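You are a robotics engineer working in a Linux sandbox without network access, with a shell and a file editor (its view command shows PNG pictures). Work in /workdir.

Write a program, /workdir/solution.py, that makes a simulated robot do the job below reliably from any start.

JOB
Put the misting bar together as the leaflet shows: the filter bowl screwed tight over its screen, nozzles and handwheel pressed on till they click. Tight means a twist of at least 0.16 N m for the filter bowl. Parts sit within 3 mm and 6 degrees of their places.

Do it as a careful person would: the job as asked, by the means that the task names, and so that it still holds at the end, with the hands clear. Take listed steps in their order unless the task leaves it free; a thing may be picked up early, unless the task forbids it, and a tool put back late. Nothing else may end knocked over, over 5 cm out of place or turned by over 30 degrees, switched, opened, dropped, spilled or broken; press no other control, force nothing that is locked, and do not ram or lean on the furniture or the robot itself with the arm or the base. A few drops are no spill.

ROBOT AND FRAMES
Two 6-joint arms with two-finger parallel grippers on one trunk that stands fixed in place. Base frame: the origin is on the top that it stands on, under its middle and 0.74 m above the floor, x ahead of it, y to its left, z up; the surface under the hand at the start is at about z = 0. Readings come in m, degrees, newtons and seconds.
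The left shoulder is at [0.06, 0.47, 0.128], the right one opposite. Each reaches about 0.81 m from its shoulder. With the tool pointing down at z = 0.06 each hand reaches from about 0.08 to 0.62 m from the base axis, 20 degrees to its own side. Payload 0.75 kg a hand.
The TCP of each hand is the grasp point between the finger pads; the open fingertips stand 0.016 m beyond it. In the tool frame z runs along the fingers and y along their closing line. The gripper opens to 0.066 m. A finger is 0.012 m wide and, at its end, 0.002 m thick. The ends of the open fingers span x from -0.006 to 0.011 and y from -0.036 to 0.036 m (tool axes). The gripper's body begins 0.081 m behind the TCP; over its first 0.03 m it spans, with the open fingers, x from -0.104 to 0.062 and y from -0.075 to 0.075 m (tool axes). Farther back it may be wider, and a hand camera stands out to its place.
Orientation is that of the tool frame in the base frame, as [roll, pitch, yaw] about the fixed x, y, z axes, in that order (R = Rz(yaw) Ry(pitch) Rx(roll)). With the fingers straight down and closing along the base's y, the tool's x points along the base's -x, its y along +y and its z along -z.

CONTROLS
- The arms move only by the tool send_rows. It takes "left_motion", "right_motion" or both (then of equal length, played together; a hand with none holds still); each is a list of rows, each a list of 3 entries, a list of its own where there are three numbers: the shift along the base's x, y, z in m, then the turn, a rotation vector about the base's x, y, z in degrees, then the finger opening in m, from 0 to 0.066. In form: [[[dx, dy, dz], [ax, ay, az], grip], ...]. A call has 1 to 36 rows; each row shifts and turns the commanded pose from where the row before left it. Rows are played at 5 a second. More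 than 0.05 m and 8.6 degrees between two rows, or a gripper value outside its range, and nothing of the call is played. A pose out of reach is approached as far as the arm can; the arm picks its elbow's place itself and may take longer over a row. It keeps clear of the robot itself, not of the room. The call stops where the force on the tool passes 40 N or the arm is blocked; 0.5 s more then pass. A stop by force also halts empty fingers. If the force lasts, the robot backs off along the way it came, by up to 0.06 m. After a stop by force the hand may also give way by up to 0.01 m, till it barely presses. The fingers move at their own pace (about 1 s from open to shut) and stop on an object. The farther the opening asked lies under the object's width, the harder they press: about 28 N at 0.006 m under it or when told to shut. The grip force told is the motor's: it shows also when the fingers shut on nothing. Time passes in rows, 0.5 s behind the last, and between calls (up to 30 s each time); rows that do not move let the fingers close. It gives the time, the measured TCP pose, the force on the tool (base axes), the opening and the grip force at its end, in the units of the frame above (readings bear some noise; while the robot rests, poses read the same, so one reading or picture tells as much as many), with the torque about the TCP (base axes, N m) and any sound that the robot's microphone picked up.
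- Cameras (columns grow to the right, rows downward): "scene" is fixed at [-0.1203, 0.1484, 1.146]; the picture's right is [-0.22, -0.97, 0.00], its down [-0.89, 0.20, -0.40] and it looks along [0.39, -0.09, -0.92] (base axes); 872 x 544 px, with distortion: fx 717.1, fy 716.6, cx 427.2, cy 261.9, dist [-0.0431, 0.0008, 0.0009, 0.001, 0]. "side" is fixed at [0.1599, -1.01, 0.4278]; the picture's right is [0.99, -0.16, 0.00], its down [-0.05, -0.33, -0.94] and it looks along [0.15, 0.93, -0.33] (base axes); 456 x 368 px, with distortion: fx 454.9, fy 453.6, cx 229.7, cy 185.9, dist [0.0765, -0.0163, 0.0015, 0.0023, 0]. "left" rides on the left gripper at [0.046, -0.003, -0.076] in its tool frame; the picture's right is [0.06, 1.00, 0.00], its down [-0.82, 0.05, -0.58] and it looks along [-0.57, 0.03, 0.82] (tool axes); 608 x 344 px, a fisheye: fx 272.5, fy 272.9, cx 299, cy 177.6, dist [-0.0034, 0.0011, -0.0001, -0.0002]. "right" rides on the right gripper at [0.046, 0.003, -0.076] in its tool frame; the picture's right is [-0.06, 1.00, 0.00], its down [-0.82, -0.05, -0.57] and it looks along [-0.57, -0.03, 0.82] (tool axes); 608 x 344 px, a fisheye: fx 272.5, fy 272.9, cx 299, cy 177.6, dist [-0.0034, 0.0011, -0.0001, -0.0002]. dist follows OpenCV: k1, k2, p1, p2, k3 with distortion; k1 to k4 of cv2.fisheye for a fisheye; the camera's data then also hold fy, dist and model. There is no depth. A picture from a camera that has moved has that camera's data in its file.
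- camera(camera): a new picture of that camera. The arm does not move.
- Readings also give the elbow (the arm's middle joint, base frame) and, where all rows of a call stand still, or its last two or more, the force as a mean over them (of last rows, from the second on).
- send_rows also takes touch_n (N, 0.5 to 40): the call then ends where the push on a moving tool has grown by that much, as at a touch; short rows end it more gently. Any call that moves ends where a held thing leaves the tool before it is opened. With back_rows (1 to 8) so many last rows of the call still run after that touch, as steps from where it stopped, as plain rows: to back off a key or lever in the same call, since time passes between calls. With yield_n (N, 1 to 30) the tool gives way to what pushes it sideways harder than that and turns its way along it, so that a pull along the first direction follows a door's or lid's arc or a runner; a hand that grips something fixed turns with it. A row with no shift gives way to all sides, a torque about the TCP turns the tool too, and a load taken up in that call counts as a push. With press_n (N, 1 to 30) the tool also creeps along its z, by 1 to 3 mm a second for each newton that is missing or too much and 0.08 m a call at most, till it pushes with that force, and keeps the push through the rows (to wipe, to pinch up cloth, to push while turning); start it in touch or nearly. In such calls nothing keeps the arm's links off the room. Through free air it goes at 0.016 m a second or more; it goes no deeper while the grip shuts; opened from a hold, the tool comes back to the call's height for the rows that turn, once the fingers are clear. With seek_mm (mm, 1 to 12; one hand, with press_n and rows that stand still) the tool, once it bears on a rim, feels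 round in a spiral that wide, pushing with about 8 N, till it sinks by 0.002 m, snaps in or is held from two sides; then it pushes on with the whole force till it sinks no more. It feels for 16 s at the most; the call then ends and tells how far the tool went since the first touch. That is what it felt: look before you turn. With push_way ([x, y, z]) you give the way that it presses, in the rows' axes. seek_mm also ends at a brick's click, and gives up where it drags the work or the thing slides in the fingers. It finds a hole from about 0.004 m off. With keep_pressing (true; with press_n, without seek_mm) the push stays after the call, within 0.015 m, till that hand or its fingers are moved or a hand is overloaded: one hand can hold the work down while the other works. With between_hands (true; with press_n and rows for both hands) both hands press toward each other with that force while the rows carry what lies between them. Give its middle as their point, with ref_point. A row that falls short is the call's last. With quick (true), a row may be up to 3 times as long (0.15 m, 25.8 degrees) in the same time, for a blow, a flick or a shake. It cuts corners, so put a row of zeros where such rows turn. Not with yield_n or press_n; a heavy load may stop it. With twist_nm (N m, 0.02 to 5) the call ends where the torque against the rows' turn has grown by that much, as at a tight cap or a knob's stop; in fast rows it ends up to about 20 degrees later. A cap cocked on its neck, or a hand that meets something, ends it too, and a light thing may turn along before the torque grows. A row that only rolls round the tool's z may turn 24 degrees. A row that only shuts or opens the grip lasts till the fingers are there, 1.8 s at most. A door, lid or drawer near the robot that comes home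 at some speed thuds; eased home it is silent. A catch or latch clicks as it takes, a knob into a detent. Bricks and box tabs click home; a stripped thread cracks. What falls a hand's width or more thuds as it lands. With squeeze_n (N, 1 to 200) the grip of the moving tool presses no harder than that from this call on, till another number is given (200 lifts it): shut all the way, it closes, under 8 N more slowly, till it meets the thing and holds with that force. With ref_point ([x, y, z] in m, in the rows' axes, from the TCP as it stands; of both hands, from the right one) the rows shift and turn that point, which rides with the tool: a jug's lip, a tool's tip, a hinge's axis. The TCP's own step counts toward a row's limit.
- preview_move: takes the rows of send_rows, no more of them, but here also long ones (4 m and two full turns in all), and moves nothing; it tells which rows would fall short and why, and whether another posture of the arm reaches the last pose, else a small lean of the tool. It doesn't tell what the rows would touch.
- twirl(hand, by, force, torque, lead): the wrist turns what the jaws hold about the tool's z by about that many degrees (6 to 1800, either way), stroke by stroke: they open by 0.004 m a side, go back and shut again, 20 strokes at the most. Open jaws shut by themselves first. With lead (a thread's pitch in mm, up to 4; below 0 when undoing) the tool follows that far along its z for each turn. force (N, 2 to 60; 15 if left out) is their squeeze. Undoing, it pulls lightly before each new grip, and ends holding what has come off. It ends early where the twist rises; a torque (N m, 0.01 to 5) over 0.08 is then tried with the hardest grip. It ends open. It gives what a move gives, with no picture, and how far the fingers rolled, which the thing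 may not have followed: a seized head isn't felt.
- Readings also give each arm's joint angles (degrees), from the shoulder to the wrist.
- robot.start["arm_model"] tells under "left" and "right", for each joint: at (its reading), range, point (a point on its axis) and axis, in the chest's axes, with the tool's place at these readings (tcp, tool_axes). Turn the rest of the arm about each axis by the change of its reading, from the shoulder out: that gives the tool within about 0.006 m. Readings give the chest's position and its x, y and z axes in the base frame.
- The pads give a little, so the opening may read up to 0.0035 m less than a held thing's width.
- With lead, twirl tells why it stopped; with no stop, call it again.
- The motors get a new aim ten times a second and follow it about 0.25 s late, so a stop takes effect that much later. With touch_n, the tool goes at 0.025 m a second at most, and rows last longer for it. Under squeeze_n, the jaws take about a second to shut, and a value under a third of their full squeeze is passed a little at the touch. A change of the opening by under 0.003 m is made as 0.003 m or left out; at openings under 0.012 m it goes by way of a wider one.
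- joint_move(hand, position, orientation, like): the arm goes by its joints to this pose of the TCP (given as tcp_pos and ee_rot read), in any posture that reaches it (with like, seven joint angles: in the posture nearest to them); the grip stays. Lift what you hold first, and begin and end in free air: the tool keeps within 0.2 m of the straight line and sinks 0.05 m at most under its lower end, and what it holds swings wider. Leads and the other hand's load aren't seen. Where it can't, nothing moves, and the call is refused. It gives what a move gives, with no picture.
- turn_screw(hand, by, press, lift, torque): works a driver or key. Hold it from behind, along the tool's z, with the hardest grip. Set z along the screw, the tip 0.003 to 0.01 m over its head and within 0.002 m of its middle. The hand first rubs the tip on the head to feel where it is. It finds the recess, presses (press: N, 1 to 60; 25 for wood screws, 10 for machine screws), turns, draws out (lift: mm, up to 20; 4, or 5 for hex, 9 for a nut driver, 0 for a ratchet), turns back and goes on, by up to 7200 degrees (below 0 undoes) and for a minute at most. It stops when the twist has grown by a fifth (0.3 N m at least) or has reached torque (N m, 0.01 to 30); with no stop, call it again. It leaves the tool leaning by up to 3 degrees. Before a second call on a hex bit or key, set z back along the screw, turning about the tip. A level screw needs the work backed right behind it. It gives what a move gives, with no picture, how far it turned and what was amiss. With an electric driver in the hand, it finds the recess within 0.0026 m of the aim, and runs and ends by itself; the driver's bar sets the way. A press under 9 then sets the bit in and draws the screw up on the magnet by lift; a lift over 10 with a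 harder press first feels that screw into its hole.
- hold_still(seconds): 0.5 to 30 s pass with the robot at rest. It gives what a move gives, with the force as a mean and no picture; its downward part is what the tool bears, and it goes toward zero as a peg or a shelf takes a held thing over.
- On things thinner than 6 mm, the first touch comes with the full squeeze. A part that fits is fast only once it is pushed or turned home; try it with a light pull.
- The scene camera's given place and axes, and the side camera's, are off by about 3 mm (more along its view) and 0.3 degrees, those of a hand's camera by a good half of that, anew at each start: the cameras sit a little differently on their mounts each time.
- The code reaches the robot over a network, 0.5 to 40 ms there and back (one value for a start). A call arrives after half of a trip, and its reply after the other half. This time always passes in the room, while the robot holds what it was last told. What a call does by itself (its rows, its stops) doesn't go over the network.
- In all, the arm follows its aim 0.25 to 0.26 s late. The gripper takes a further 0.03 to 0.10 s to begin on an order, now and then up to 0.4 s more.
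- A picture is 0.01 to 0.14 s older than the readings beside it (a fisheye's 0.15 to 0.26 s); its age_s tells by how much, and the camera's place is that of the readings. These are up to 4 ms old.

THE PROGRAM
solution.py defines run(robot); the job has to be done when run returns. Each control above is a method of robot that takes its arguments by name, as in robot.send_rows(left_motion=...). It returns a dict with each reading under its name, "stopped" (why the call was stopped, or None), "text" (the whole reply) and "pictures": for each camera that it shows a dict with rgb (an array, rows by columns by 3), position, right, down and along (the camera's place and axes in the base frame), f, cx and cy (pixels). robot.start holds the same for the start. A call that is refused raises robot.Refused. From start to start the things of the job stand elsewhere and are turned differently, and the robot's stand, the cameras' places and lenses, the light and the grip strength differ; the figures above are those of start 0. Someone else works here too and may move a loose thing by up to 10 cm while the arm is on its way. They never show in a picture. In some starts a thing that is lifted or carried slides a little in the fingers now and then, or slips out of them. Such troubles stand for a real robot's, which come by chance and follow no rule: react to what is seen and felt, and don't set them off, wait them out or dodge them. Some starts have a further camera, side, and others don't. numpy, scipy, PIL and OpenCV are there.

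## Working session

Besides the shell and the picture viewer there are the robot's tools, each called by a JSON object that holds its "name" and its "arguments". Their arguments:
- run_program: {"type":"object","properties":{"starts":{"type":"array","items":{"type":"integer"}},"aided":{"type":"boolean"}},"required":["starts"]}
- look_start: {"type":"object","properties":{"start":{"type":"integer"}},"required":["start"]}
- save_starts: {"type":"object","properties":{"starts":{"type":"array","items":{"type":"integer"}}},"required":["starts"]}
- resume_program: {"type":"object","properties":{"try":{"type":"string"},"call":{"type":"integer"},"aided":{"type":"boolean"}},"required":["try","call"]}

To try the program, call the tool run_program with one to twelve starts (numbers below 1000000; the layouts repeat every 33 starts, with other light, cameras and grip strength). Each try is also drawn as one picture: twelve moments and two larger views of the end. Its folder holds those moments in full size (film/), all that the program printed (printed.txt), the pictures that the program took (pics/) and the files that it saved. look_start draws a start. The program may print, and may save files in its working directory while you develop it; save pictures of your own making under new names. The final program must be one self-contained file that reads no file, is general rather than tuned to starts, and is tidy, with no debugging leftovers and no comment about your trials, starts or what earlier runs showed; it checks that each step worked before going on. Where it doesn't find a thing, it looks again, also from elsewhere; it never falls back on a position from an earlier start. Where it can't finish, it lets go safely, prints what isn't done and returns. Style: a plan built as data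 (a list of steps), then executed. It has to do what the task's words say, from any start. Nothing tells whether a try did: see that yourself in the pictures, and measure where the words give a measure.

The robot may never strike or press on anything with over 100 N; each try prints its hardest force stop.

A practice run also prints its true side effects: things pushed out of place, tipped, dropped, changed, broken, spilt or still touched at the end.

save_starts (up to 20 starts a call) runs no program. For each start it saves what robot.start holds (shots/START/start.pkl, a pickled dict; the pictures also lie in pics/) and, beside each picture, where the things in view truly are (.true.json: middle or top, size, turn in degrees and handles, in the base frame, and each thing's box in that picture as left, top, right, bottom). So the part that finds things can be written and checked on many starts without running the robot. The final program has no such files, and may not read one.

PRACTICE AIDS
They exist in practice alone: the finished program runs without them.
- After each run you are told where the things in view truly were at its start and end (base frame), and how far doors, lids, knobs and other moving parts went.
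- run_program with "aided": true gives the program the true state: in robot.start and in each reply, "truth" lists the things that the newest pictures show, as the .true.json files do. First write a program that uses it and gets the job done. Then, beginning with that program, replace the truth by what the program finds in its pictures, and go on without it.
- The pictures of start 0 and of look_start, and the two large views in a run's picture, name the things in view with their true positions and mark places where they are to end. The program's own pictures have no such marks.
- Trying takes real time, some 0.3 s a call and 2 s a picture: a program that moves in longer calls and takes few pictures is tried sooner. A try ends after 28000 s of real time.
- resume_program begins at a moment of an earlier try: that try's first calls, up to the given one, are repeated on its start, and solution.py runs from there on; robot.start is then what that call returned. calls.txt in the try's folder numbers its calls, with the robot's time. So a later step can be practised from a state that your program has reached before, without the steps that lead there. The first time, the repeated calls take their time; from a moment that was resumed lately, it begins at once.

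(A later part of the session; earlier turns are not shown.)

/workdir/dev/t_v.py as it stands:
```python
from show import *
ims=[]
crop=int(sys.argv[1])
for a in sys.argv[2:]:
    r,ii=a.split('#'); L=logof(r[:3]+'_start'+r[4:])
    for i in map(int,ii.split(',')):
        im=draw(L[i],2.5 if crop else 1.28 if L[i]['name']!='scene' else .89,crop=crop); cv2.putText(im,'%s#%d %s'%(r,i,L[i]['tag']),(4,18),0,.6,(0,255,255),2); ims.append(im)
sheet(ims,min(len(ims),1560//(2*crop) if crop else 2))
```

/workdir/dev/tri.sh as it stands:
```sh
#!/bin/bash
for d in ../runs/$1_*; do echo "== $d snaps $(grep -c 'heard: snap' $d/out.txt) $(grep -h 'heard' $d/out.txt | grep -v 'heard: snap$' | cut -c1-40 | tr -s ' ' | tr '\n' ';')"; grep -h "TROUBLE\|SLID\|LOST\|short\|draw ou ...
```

```bash
cd /workdir/dev; ./tri.sh 025 | cut -c1-120 | grep -v "test drop"; grep -n "STEP\|TROUBLE\|stock\|riser \[\|DROP" ../runs/025_start43/out.txt | cut -c1-130 | sed -n 1,130p
```

```text
== ../runs/025_start43 snaps 1  250 heard: thud; 447 heard: thud; 687 heard: thud;
 345     held 423 0.49 0.7 [-14.85   0.2    0.62] SLID #40
 400     held 416 0.34 0.75 [-0.27  0.28  1.81] SLID #44
 498 TROUBLE stopped in row 6 (left hand): the held thing left the tool; the commanded pose is now the measured one
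 520     held 928 0.0 -0.0 [ 0.29 -0.21 -0.07] LOST #58
 537 TROUBLE the filter screen is not where it was
 588 TROUBLE the fingers did not get round the filter screen as they should
 891 TROUBLE the riser is not where it was
 914 TROUBLE the riser is not where it was
 933 TROUBLE the riser is not where it was
 952 TROUBLE the riser is not where it was
1082 TROUBLE no loose riser is to be seen
1100 TROUBLE the riser is not where it was
1119 TROUBLE the riser is not where it was
1249 TROUBLE no loose riser is to be seen
1278 TROUBLE the riser is not where it was
1295 TROUBLE the riser is not where it was
== ../runs/025_start55 snaps 5  112 heard: thud; 247 heard: thud; 346 heard: thud; 702 heard: thud; 986 heard: thud;
 378 TROUBLE the filter bowl is not where it was
 882 TROUBLE the riser is not where it was
== ../runs/025_start57 snaps 5  298 heard: thud; 402 heard: thud; 651 heard: thud; 930 heard: thud;
 194     held 293 0.07 0.73 [-18.83   3.88   0.55] SLID #25
== ../runs/025_start58 snaps 5  200 heard: thud; 258 heard: thud; 381 heard: thud; 481 heard: thud; 704 heard: thud;1010
 258 TROUBLE stopped in row 8 (left hand): the held thing left the tool; the commanded pose is now the measured one
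 317     held 343 0.66 0.83 [ 1.99 -0.2  -0.04] SLID #36
 735 TROUBLE the riser is not where it was
 853     held 286 0.37 0.56 [ 0.66 -0.43  2.44] SLID #91
== ../runs/025_start61 snaps 5  311 heard: thud; 575 heard: thud; 815 heard: thud;1121 heard: thud;
 207     held 390 0.61 0.81 [-3.67 -0.46  0.41] SLID #25
== ../runs/025_start62 snaps 5  116 heard: thud; 696 heard: thud;1000 heard: thud;1108 heard: thud;1204 heard: thud;1253
 149 TROUBLE the handwheel is not where it was
 232     held 400 0.5 0.74 [-16.76   0.89  -0.23] SLID #29
 905 TROUBLE the riser is not where it was
1108 TROUBLE stopped in row 15 (right hand): the held thing left the tool; the commanded pose is now the measured one
1204 TROUBLE stopped in row 9 (right hand): the held thing left the tool; the commanded pose is now the measured one
1253 TROUBLE stopped in row 8 (right hand): the held thing left the tool; the commanded pose is now the measured one
== ../runs/025_start63 snaps 5  121 heard: thud; 311 heard: thud; 453 heard: thud;1013 heard: thud;
 206     held 365 0.43 0.66 [-19.63   0.42   0.52] SLID #25
 350 TROUBLE the filter screen is not where it was
 878 TROUBLE the riser is not where it was
 913 TROUBLE the riser is not where it was
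== ../runs/025_start64 snaps 5  117 heard: thud; 371 heard: thud; 468 heard: thud; 839 heard: thud;
 200     held 380 0.42 0.7 [-21.93   1.05   0.11] SLID #25
 242 TROUBLE the handwheel is not where it was
 540     lift 3 miss [-0.3  0.4  0. ] F [ 0.32  0.1  -1.67] open 40.8 19.0
 566 TROUBLE the filter bowl does not go onto its seat
1106 TROUBLE the riser is not where it was
1:   0 STEP look over the table 0 (real 0 s)
3:  14   stock scene #1
7:  14       riser [ 298.5 -171.1    8.1] tilt 84 head -173 sc 0.59
8:  14       riser [329.7 205.9  16.3] tilt 110 head 21 sc 0.55
13:  14 STEP learn the left arm's errors 0 (real 64 s)
20:  55 STEP learn the right arm's errors 0 (real 93 s)
27:  82 STEP find the parts 0 (real 117 s)
29:  87   stock scene #13
33:  87       riser [ 296.1 -174.    10.4] tilt 81 head -172 sc 0.59
34:  87       riser [329.7 205.9  16.3] tilt 110 head 21 sc 0.33
39: 102   stock right #14
41: 108   stock right #15
42: 119   stock left #16
43: 127   stock right #17
44: 135   stock left #18
46: 144   stock right #19
47: 144       riser [ 296.1 -174.    10.4] tilt 81 head -172 sc 0.35
49: 151   stock right #20
50: 158   stock right #21
51: 172   stock left #22
52: 183   stock left #23
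56: 188   stock left #24
58: 188       riser [329.7 205.9  16.3] tilt 110 head 21 sc 0.20
59: 196   stock left #25
60: 202   stock left #26
61: 209   stock left #27
63: 215   stock left #28
64: 215 STEP press the handwheel on 0 (real 276 s)
65: 223   stock left #29
73: 249 DROP handwheel [0.39 0.14 0.13]
75: 252 TROUBLE test drop
76: 252 STEP press the handwheel on 1 (real 305 s)
78: 259   stock scene #33
82: 259       riser [ 294.4 -173.7    9.2] tilt 87 head -175 sc 0.57
83: 259       riser [329.7 205.9  16.3] tilt 110 head 21 sc 0.12
88: 274   stock left #34
91: 274       riser [313.2 202.1  16.4] tilt 99 head 13 sc 0.37
92: 274       riser [329.7 205.9  16.3] tilt 110 head 21 sc 0.07
107: 371   stock left #41
129: 419 STEP put the screen into the filter head 0 (real 493 s)
130: 424   stock left #48
139: 446 DROP filter screen [0.37 0.16 0.17]
141: 450 TROUBLE test drop
142: 450 STEP put the screen into the filter head 1 (real 521 s)
144: 456   stock scene #52
147: 456       riser [ 295.  -176.5   15.9] tilt 79 head -171 sc 0.57
152: 470   stock left #53
154: 470       riser [329.7 205.9  16.3] tilt 110 head 21 sc 0.04
161: 498 TROUBLE stopped in row 6 (left hand): the held thing left the tool; the commanded pose is now the measured one
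162: 498 STEP put the screen into the filter head 2 (real 577 s)
164: 504   stock scene #57
166: 504       riser [ 296.5 -173.1    8.9] tilt 83 head -173 sc 0.58
174: 537   stock left #59
175: 537 TROUBLE the filter screen is not where it was
176: 537 STEP put the screen into the filter head 3 (real 619 s)
178: 549   stock scene #61
181: 549       riser [ 297.3 -173.4    9.4] tilt 82 head -173 sc 0.58
186: 562   stock left #62
188: 562       riser [313.2 202.1  16.4] tilt 99 head 13 sc 0.22
189: 562       riser [329.7 205.9  16.3] tilt 110 head 21 sc 0.03
194: 588 TROUBLE the fingers did not get round the filter screen as they should
195: 588 STEP put the screen into the filter head 4 (real 669 s)
197: 599   stock scene #65
200: 599       riser [ 296.9 -173.2    9. ] tilt 81 head -172 sc 0.59
205: 611   stock left #66
207: 611       riser [329.7 205.9  16.3] tilt 110 head 21 sc 0.02
226: 664 STEP put the bowl over the screen 0 (real 756 s)
227: 668   stock left #73
235: 685 DROP filter bowl [0.41 0.31 0.15]
237: 689 TROUBLE test drop
238: 689 STEP put the bowl over the screen 1 (real 782 s)
240: 694   stock scene #77
242: 694       riser [ 296.9 -173.2    9.1] tilt 82 head -172 sc 0.59
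247: 706   stock left #78
249: 706       riser [329.7 205.9  16.3] tilt 110 head 21 sc 0.01
269: 750 STEP screw the bowl tight 0 (real 858 s)
283: 880 STEP push riser 1 into its socket 0 (real 1022 s)
284: 891   stock right #91
286: 891 TROUBLE the riser is not where it was
287: 891 STEP push riser 1 into its socket 1 (real 1039 s)
289: 902   stock scene #93
290: 902       riser [375.9 204.6  14.2] tilt 103 head 17 sc 0.55
295: 914   stock left #94
296: 914       riser [375.9 204.6  14.2] tilt 103 head 17 sc 0.33
297: 914       riser [329.7 205.9  16.3] tilt 110 head 21 sc 0.01
298: 914 TROUBLE the riser is not where it was
299: 914 STEP push riser 1 into its socket 2 (real 1066 s)
301: 922   stock scene #96
302: 922       riser [375.9 204.6  14.2] tilt 103 head 17 sc 0.20
307: 933   stock left #97
308: 933 TROUBLE the riser is not where it was
309: 933 STEP push riser 1 into its socket 3 (real 1094 s)
311: 940   stock scene #99
316: 952   stock left #100
317: 952 TROUBLE the riser is not where it was
318: 952 STEP push riser 1 into its socket 4 (real 1118 s)
320: 958   stock scene #102
326: 958   stock scene #104
331: 977   stock right #105
333: 984   stock right #106
334: 994   stock left #107
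335:1001   stock right #108
336:1009   stock left #109
337:1018   stock right #110
339:1024   stock right #111
340:1030   stock right #112
341:1043   stock left #113
342:1055   stock left #114
346:1058   stock left #115
347:1065   stock left #116
348:1070   stock left #117
349:1077   stock left #118
350:1082   stock left #119
351:1082 TROUBLE no loose riser is to be seen
352:1082 STEP push riser 1 into its socket 5 (real 1256 s)
354:1088   stock scene #121
355:1088       riser [ 295.4 -172.7    8.1] tilt 85 head -174 sc 0.60
360:1100   stock right #122
361:1100 TROUBLE the riser is not where it was
362:1100 STEP push riser 1 into its socket 6 (real 1279 s)
364:1108   stock scene #124
365:1108       riser [373.9 205.4  13.5] tilt 99 head 13 sc 0.58
370:1119   stock left #125
371:1119 TROUBLE the riser is not where it was
372:1119 STEP push riser 1 into its socket 7 (real 1302 s)
374:1126   stock scene #127
380:1126   stock scene #129
385:1144   stock right #130
386:1151   stock right #131
387:1161   stock left #132
```

```bash
cd /workdir/dev && python3 t_v.py 0 025_43#13,14,15,17,20,21
```

```text
(no output)
```

View /workdir/dev/a.png

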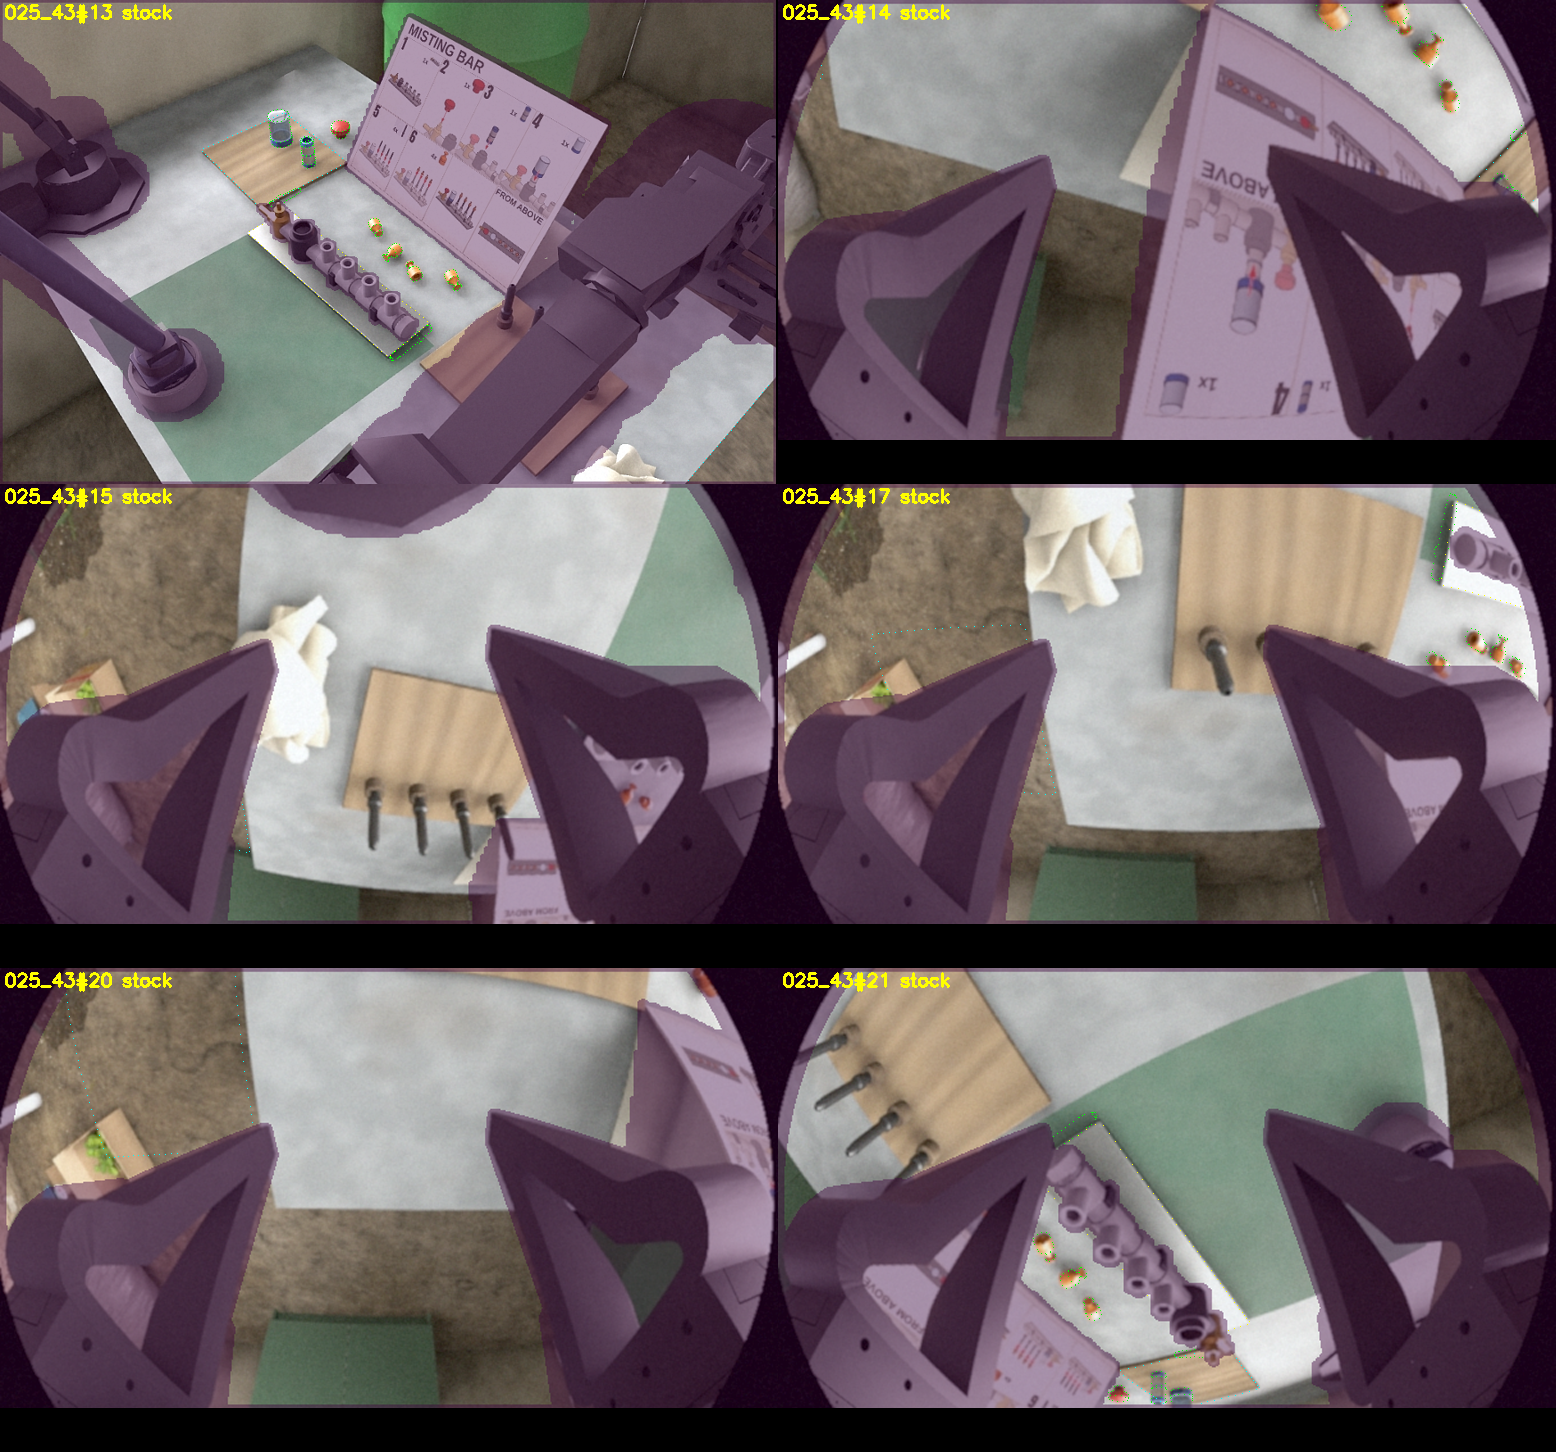

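```bash
cd /workdir/dev && for s in 55 58 62 63 64; do echo "== $s"; grep "TROUBLE\|DROP\|riser \[.*tilt \([5-9][0-9]\|1[0-9][0-9]\) \|stock" ../runs/025_start$s/out.txt | grep -B4 "not where it was" | cut -c1-130; done; echo; grep -h -A8 "stock scene" ../runs/025_start{55,57,58,61,62,63,64}/out.txt | grep "riser \[.*tilt \([5-9][0-9]\|1[0-9][0-9]\) " | cut -c1-100
```

```text
== 55
 344 DROP filter bowl [0.34 0.28 0.16]
 349 TROUBLE test drop
 354   stock scene #47
 366   stock left #48
 378 TROUBLE the filter bowl is not where it was
--
 776   stock right #87
 776       riser [ 417.9 -274.    34.2] tilt 90 head -152 sc 0.58
 832   stock right #97
 882   stock right #104
 882 TROUBLE the riser is not where it was
== 58
 703 DROP riser [ 0.38 -0.34  0.16]
 705 TROUBLE test drop
 712   stock scene #74
 722   stock right #75
 735 TROUBLE the riser is not where it was
== 62
 114 DROP handwheel [0.38 0.08 0.15]
 117 TROUBLE test drop
 124   stock scene #18
 139   stock left #19
 149 TROUBLE the handwheel is not where it was
--
 892   stock right #93
 892       riser [ 409.8 -217.8   13.9] tilt 108 head 37 sc 0.69
 892   grasp riser [ 409.8 -217.8   13.9] tilt 108 head 37 sc 0.69 right 6.21 slant 110 25.6
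 905     pre riser [ 408.9 -219.1   13.9] tilt 122 head 44 sc 0.69 0.13 [-0.84 -1.34 -0.03] #94
 905 TROUBLE the riser is not where it was
== 63
 310 DROP filter screen [0.38 0.16 0.17]
 314 TROUBLE test drop
 320   stock scene #37
 334   stock left #38
 350 TROUBLE the filter screen is not where it was
--
 765   stock right #76
 824   stock right #84
 824       riser [ 462.3 -272.6   17.7] tilt 80 head 24 sc 0.58
 878   stock right #91
 878 TROUBLE the riser is not where it was
--
 895   stock right #94
 895       riser [ 394.3 -370.9   17.9] tilt 86 head 119 sc 0.67
 895   grasp riser [ 394.3 -370.9   17.9] tilt 86 head 119 sc 0.67 right 1.33 slant -45 29.6
 913     pre riser [ 393.5 -366.4   17. ] tilt 88 head 113 sc 0.67 0.46 [-0.78  4.47 -0.84] #95
 913 TROUBLE the riser is not where it was
== 64
 118 TROUBLE test drop
 125   stock scene #18
 140   stock left #19
 219   stock right #26
 242 TROUBLE the handwheel is not where it was
--
1049   grasp riser [ 383.2 -157.4    9.4] tilt 94 head 5 sc 0.71 right 2.21 slant -75 29.6
1061     pre riser [ 385.6 -155.9    8.2] tilt 94 head 4 sc 0.71 0.76 [ 2.44  1.57 -1.19] #109
1071   set down riser [ 100.  -120.     7.7] tilt 93 head -100 sc 1.00
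1106   stock right #112
1106 TROUBLE the riser is not where it was

 889       riser [ 258.  -259.8   14.7] tilt 94 head -177 sc 0.56
 901       riser [ 260.7 -258.7   15. ] tilt 96 head -178 sc 0.67
 901   grasp riser [ 260.7 -258.7   15. ] tilt 96 head -178 sc 0.67 right 2.38 slant -60 25.6
 823       riser [304.9 -81.3  11.9] tilt 96 head 81 sc 0.85
 885       riser [ 394.5 -370.7   15.6] tilt 94 head 112 sc 0.70
 895       riser [ 394.3 -370.9   17.9] tilt 86 head 119 sc 0.67
 920       riser [ 394.5 -370.6   15.6] tilt 94 head 112 sc 0.70
 931       riser [ 395.4 -369.5   17.8] tilt 87 head 113 sc 0.69
 846       riser [ 383.8 -154.8   12. ] tilt 95 head 4 sc 0.71
```

```bash
cd /workdir/dev && grep -h "pre " ../runs/025_start55/out.txt | sed -n 5p;  grep -h -B1 "not where" ../runs/025_start{55,58,62,63,64}/out.txt | grep -v TROUBLE | cut -c1-130; python3 t_v.py 0 025_55#48,49 025_58#75,76 025_62#19,20
```

```text
 279     pre screen [313.7 151.5  30.1] tilt 0 head 36 sc 0.82 0.61 [ 0.38 -0.64  2.79] #35
 378     pre r bowl [356.7 360.5  28.9] tilt 84 head 175 sc 0.53 0.11 [-2.52 -3.75 -0.62] #49
--
 882       nozzle [ 388.1 -128.8    9.9] tilt 92 head -78 sc 0.88
--
 735     pre riser [ 373.7 -332.8   52.3] tilt 1 head 151 sc 0.81 0.41 [ 0.08  1.51 -0.1 ] #76
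--
 149     pre dwheel [406.4 113.4  14. ] tilt 180 head 24 sc 0.84 0.02 [-3.43  0.5  -0.48] #20
--
 905     pre riser [ 408.9 -219.1   13.9] tilt 122 head 44 sc 0.69 0.13 [-0.84 -1.34 -0.03] #94
--
 350     pre screen [461.1 160.3  12.8] tilt 88 head -78 sc 0.62 0.33 [ 2.01 -2.61 -4.32] #39
--
 878       nozzle [ 458.3 -326.3   17.9] tilt 91 head -120 sc 0.72
--
 913     pre riser [ 393.5 -366.4   17. ] tilt 88 head 113 sc 0.67 0.46 [-0.78  4.47 -0.84] #95
--
 242     pre dwheel [  80.  -146.8   14.6] tilt 0 head 92 sc 0.61 0.0 [ 0.  0. -0.] #27
--
1106   stock right #112
```

View /workdir/dev/a.png

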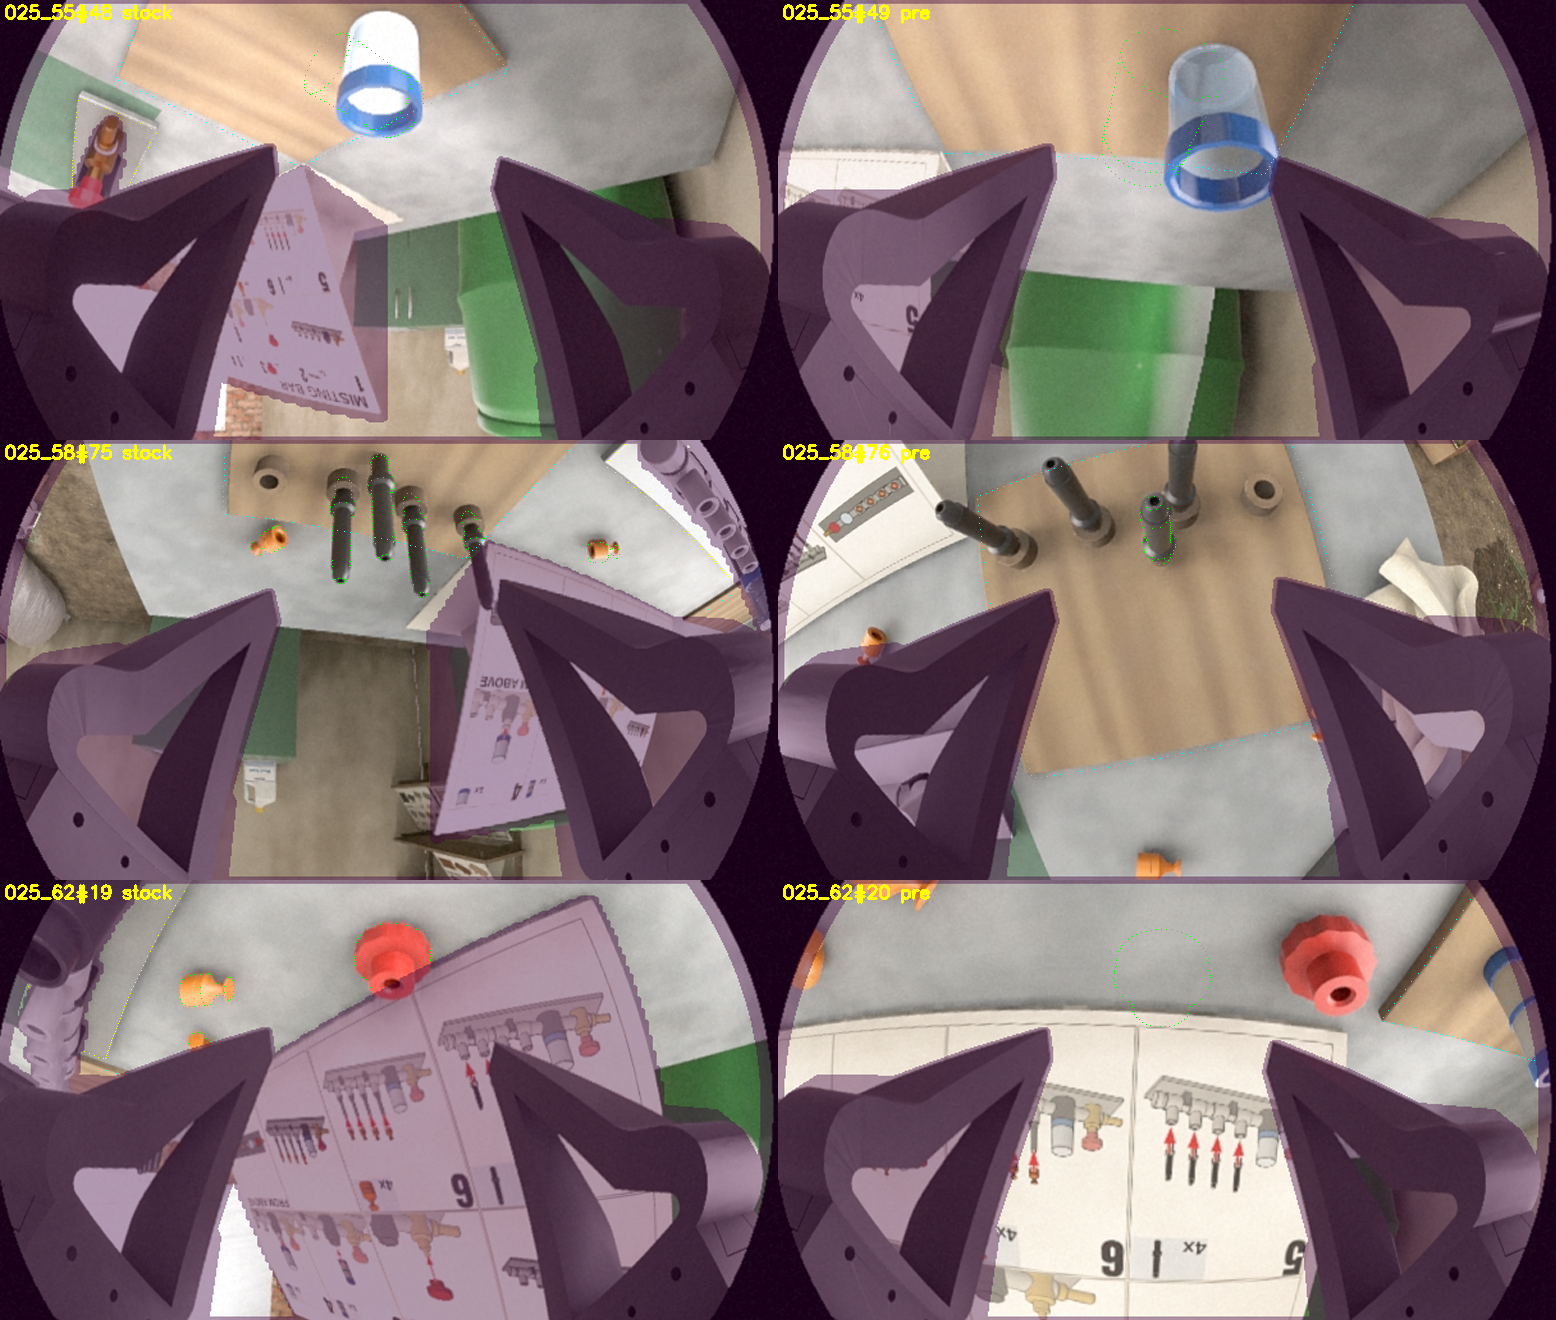

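```bash
cd /workdir/dev && python3 t_v.py 0 025_62#93,94 025_63#38,39 025_64#26,112 ; sed -n '/DROP filter bowl/,/STEP screw/p' ../runs/025_start64/out.txt | grep -v "nozzle \[\|riser \[" | cut -c1-140 | head -50
```

```text
 467 DROP filter bowl [0.31 0.18 0.17]
 468     heard: thud
 471 TROUBLE test drop
 471 STEP put the bowl over the screen 1 (real 521 s)
 477     pipe scene 0.77 367 [ 0.02 -0.05  0.11  0.46 -0.29 -0.01] #52
 477   stock scene #53
 477       r bowl [342.8 372.6  29.4] tilt 89 head -133 sc 0.74
 490   stock left #54
 490       r bowl [347.7 373.9  30.3] tilt 94 head -130 sc 0.67
 490   grasp r bowl [347.7 373.9  30.3] tilt 94 head -130 sc 0.67 left 1.2 slant -45 59.0
 506     pre r bowl [345.8 374.5  29.4] tilt 91 head -132 sc 0.67 0.54 [-1.94  0.65 -0.91] #55
 513     at grasp miss [-0.3  -0.28  0.27] F [ 0.07 -0.55  0.57] open 59.4 0.0
 515     shut miss [-0.29  0.76 -1.06] F [-0.56  0.04  1.46] open 40.8 19.2
 515     ref True 0.56 [-0.06 -0.23 -0.21 -0.88 -0.09 -0.11] #56
 517   seating left 0.81
 530     held 866 0.67 0.69 [ 0.3  -0.01 -0.08]  #57
 530     pipe left 0.74 145 [ 0.01  0.08 -0.04 -1.08 -1.14 -0.95] #58
 533     lined up miss [-0.32 -0.04 -1.13] F [ 0.19 -0.15  0.35] open 40.8 18.5
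 534       push 0 h 6.29 side [-0.31  0.34] [-0.1 -0.6  0.4] open 40.8
 535       push 0 h 2.38 side [-0.14  0.88] [ 0.2 -0.1  0.7] open 40.8
 537       push 0 h -0.84 side [-0.24  0.86] [-0.7 -1.2  0.7] open 40.8
 538       push 0 h -4.56 side [-0.27  0.34] [ 1.9 -0.7  0.3] open 40.8
 540     lift 3 miss [-0.3  0.4  0. ] F [ 0.32  0.1  -1.67] open 40.8 19.0
 541     lift 6 miss [-0.63  0.21 -0.56] F [-0.02 -0.18 -1.45] open 40.8 19.2
 542     lift 9 miss [-0.85  0.06 -1.42] F [ 0.33  0.03 -1.56] open 40.8 18.7
 543     lift 12 miss [-0.64 -0.6  -1.17] F [-0.11  0.07 -1.35] open 40.8 19.0
 546   set down r bowl [540.  400.   31.3] tilt 0 head 0 sc 1.00
 555     held 866 0.49 0.54 [ 3.75  1.19 -3.88]  #59
 566 TROUBLE the filter bowl does not go onto its seat
 566 STEP put the bowl over the screen 2 (real 626 s)
 574     pipe scene 0.78 367 [ 0.05 -0.05  0.06  0.87  0.46  0.13] #60
 574   stock scene #61
 574       r bowl [537.4 400.5  31.3] tilt 0 head 151 sc 0.74
 587     pipe left 0.73 348 [ 0.1  -0.04 -0.    0.49 -0.02  0.4 ] #62
 587     seat the filter bowl 0.1 [ 0.   -0.1  -0.    0.45 -0.02  8.09] #63
 587     seat the filter bowl 0.1 [ 0.12 -0.11  0.    0.12  0.    8.86] #64
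 594     pipe left 0.74 457 [ 0.1  -0.01  0.17  0.34  0.26  0.08] #65
 594     seat the filter bowl 0.11 [ 0.12 -0.03  0.    0.22  0.43  7.96] #66
 594     seat the filter bowl 0.11 [ 0.5  -0.26  0.    0.06  0.22  8.7 ] #67
 601     pipe left 0.74 378 [ 0.09 -0.09  0.02  0.15  1.2   0.43] #68
 601     seat the filter bowl 0.09 [ 1.35  0.2  -0.    0.16 -0.46  6.83] #69
 601     seat the filter bowl 0.09 [ 0.88 -0.67 -0.    0.02 -0.36  7.74] #70
 606   stock left #71
 606       r bowl [541.  401.2  31. ] tilt 1 head 160 sc 0.71
 606   grasp r bowl [541.  401.2  31. ] tilt 1 head 160 sc 0.71 left 0.39 slant -0 59.0
 614     pre r bowl [539.2 400.9  31.4] tilt 1 head 149 sc 0.71 0.52 [-1.82 -0.33  0.42] #72
 618     at grasp miss [ 1.35  0.65 -0.64] F [0.16 0.17 0.65] open 59.7 0.0
 620     shut miss [ 0.7   0.44 -1.83] F [-0.44 -0.15  3.17] open 40.8 18.8
 620     ref True 0.54 [-0.28  0.15  0.   -0.45  0.06  0.82] #73
 622   seating left 0.44
```

View /workdir/dev/a.png

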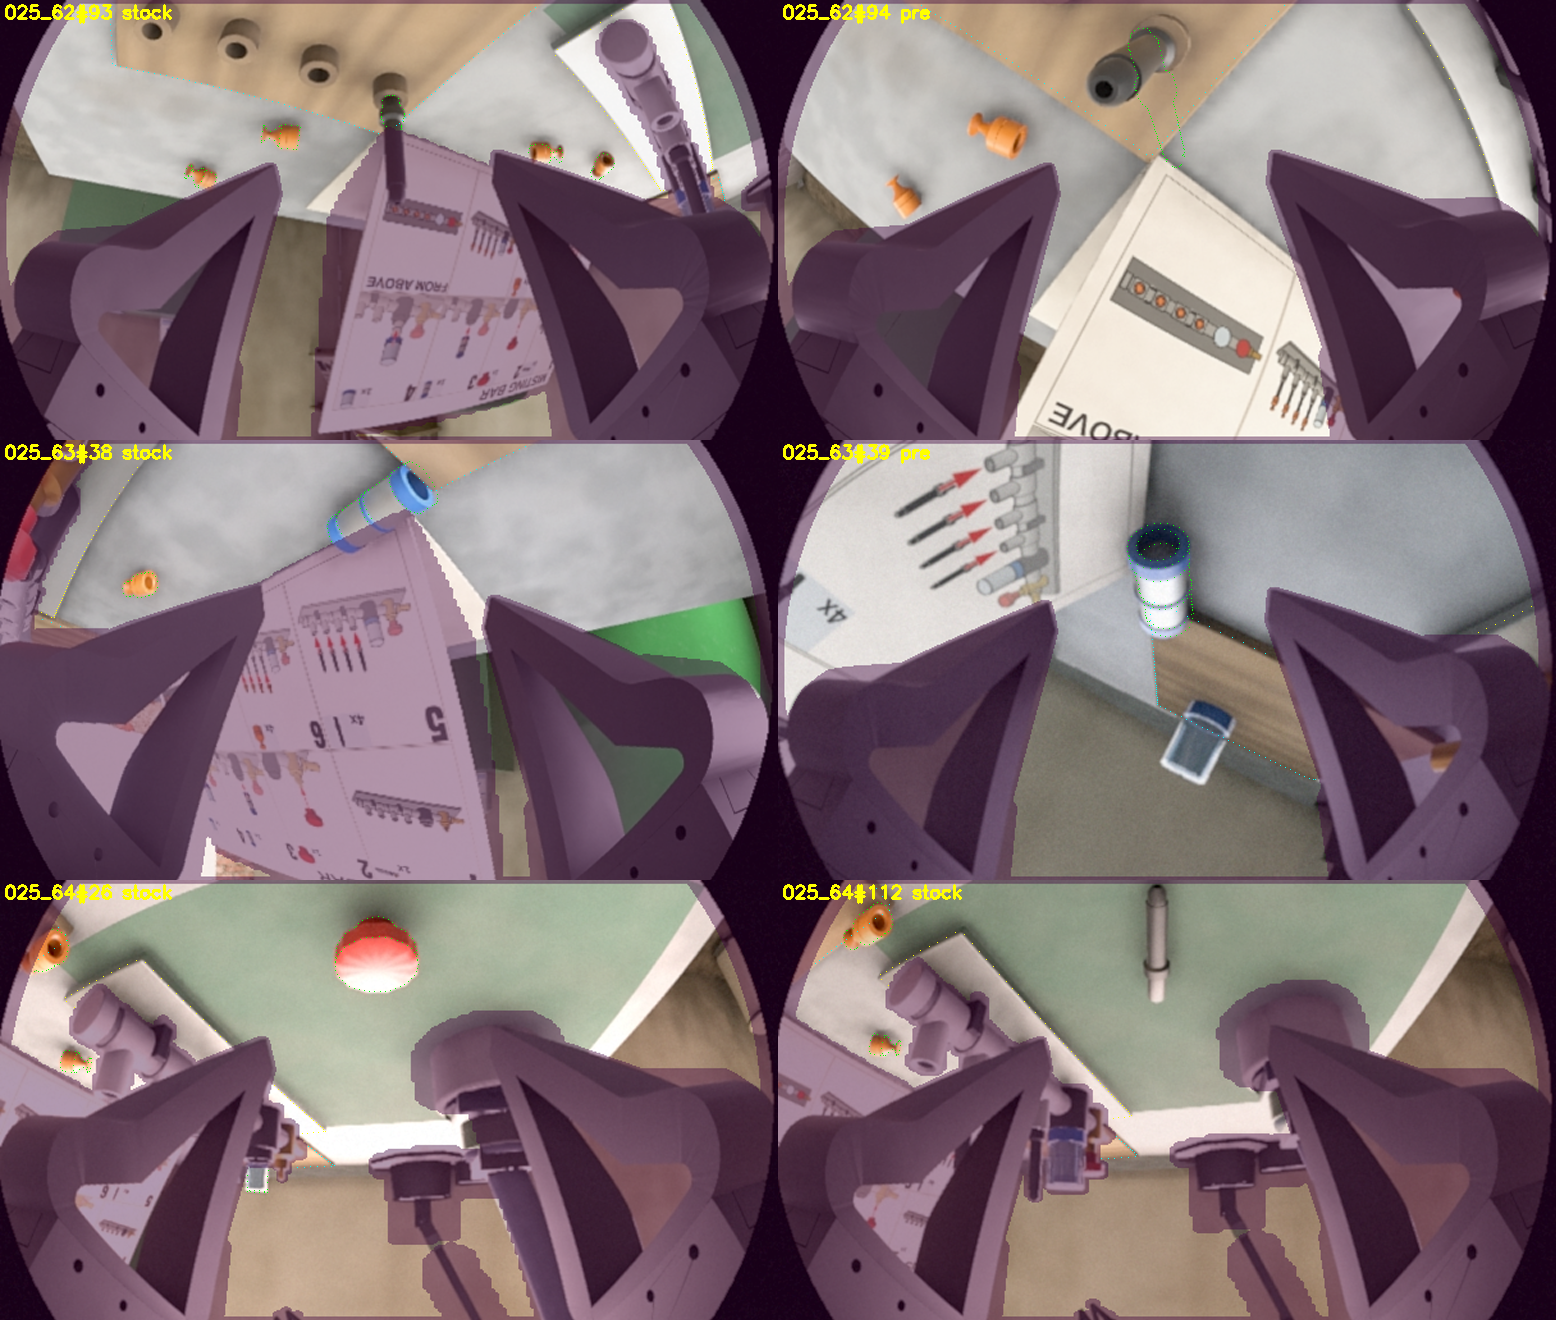

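```bash
cd /workdir/dev && python3 t_v.py 0 025_64#55,56,57,59; grep -h -A8 "STEP put the bowl\|r bowl \[.*left" ../runs/025_start*/out.txt | grep "grasp r bowl" | cut -c1-120; for f in ../runs/02[45]_*; do awk '/STEP put the bowl/{p=1} /STEP screw/{p=0} p&&/push /{l=$0} p&&/seat the/&&l{print l; l=""}' $f/out.txt; done | cut -c1-90
```

```text
 668   grasp r bowl [425.  359.4  39.3] tilt 1 head -161 sc 0.74 left 0.39 slant 0 59.0
 706   grasp r bowl [407.9 314.3  39.2] tilt 0 head -177 sc 0.76 left 0.39 slant 0 59.0
 326   grasp r bowl [357.  360.5  39. ] tilt 1 head 139 sc 0.77 left 0.39 slant -0 59.0
 366   grasp r bowl [359.2 364.3  29.5] tilt 87 head -175 sc 0.53 left 1.61 slant -60 59.0
 395   grasp r bowl [348.2 386.4  39.3] tilt 179 head 47 sc 0.86 left 3.28 slant 150 61.0
 381   grasp r bowl [370.6 365.7  39.2] tilt 0 head 178 sc 0.79 left 0.39 slant -0 59.0
 460   grasp r bowl [338.4 369.4  39.1] tilt 1 head 166 sc 0.78 left 0.39 slant 0 59.0
 501   grasp r bowl [329.3 329.9  38.8] tilt 1 head 173 sc 0.76 left 0.39 slant 0 59.0
 556   grasp r bowl [340.5 360.6  39.1] tilt 0 head -175 sc 0.75 left 0.39 slant -0 59.0
 594   grasp r bowl [326.8 313.4  39.1] tilt 0 head 167 sc 0.73 left 0.39 slant -0 59.0
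 433   grasp r bowl [356.4 362.7  39.3] tilt 1 head 170 sc 0.80 left 0.39 slant -0 59.0
 476   grasp r bowl [363.6 223.   28. ] tilt 91 head 75 sc 0.63 left 1.57 slant -60 59.0
 434   grasp r bowl [392.2 322.3  39.1] tilt 1 head 159 sc 0.78 left 0.4 slant 0 59.0
 474   grasp r bowl [381.4 272.5  39.4] tilt 0 head -172 sc 0.75 left 0.4 slant 0 59.0
 447   grasp r bowl [383.5 359.9  39.7] tilt 1 head -176 sc 0.79 left 0.39 slant -0 59.0
 490   grasp r bowl [347.7 373.9  30.3] tilt 94 head -130 sc 0.67 left 1.2 slant -45 59.0
 606   grasp r bowl [541.  401.2  31. ] tilt 1 head 160 sc 0.71 left 0.39 slant -0 59.0
 215       push 0 h -1.48 side [0.   0.64] [-2.1  4.1 11.7] open 40.8
 216       push 0 h -0.71 side [-0.02  0.48] [-1.7  2.4  5.6] open 40.8
 245       push 0 h -2.19 side [0.03 0.63] [-1.4  1.4  9.1] open 41.2
 256       push 0 h -6.09 side [ 0.49 -1.24] [0.1 0.1 1.3] open 40.8
 433       push 0.3 h -0.08 side [-0.39  1.04] [-1.   3.2  8.6] open 40.7
 235       push 0.0 h -0.48 side [-0.12  0.38] [-1.6  1.2 10.1] open 41.0
 225       push 0.0 h -0.3 side [-0.26  1.03] [-0.6  2.6 10.6] open 41.0
 223       push 0 h -1.82 side [-0.41  0.13] [-1.2  1.5 11.5] open 41.2
 222       push 0 h -0.46 side [-0.07  0.19] [0.  0.6 9.4] open 40.6
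 214       push 0 h -2.06 side [-0.38  0.55] [-0.7  2.3 11.7] open 41.2
 245       push 0.0 h -1.8 side [-0.3  0.4] [ 0.3  1.9 10.8] open 41.0
 225       push 0.0 h -1.97 side [-0.09  0.14] [ 0.5  2.7 10.6] open 41.0
 229       push 0.0 h -1.53 side [-0.51  0.71] [-0.6  1.7 11.1] open 41.1
 739       push 0.0 h -2.2 side [-0.1   0.58] [-2.1  2.2 10.4] open 40.9
 514       push 0.6 h -2.56 side [ 0.35 -0.71] [-2.8 -2.   9.4] open 40.9
 476       push 2.1 h -2.06 side [ 1.1  -0.45] [ 1.3 -2.1  5.2] open 41.1
 532       push 0 h -2.08 side [0.41 0.53] [-1.2  3.2  8.5] open 40.9
 626       push 0 h -1.74 side [-0.27  0.18] [-0.2  2.8 10.4] open 41.3
 513       push 0 h -2.1 side [0.38 0.6 ] [ 0.  -3.2  7. ] open 40.8
 514       push 3.7 h -1.8 side [-0.5   0.02] [-1.4  1.4  9. ] open 40.6
 538       push 0 h -4.56 side [-0.27  0.34] [ 1.9 -0.7  0.3] open 40.8
 651       push 2.2 h 0.78 side [-0.36 -0.62] [0.3 1.8 4.9] open 40.8
```

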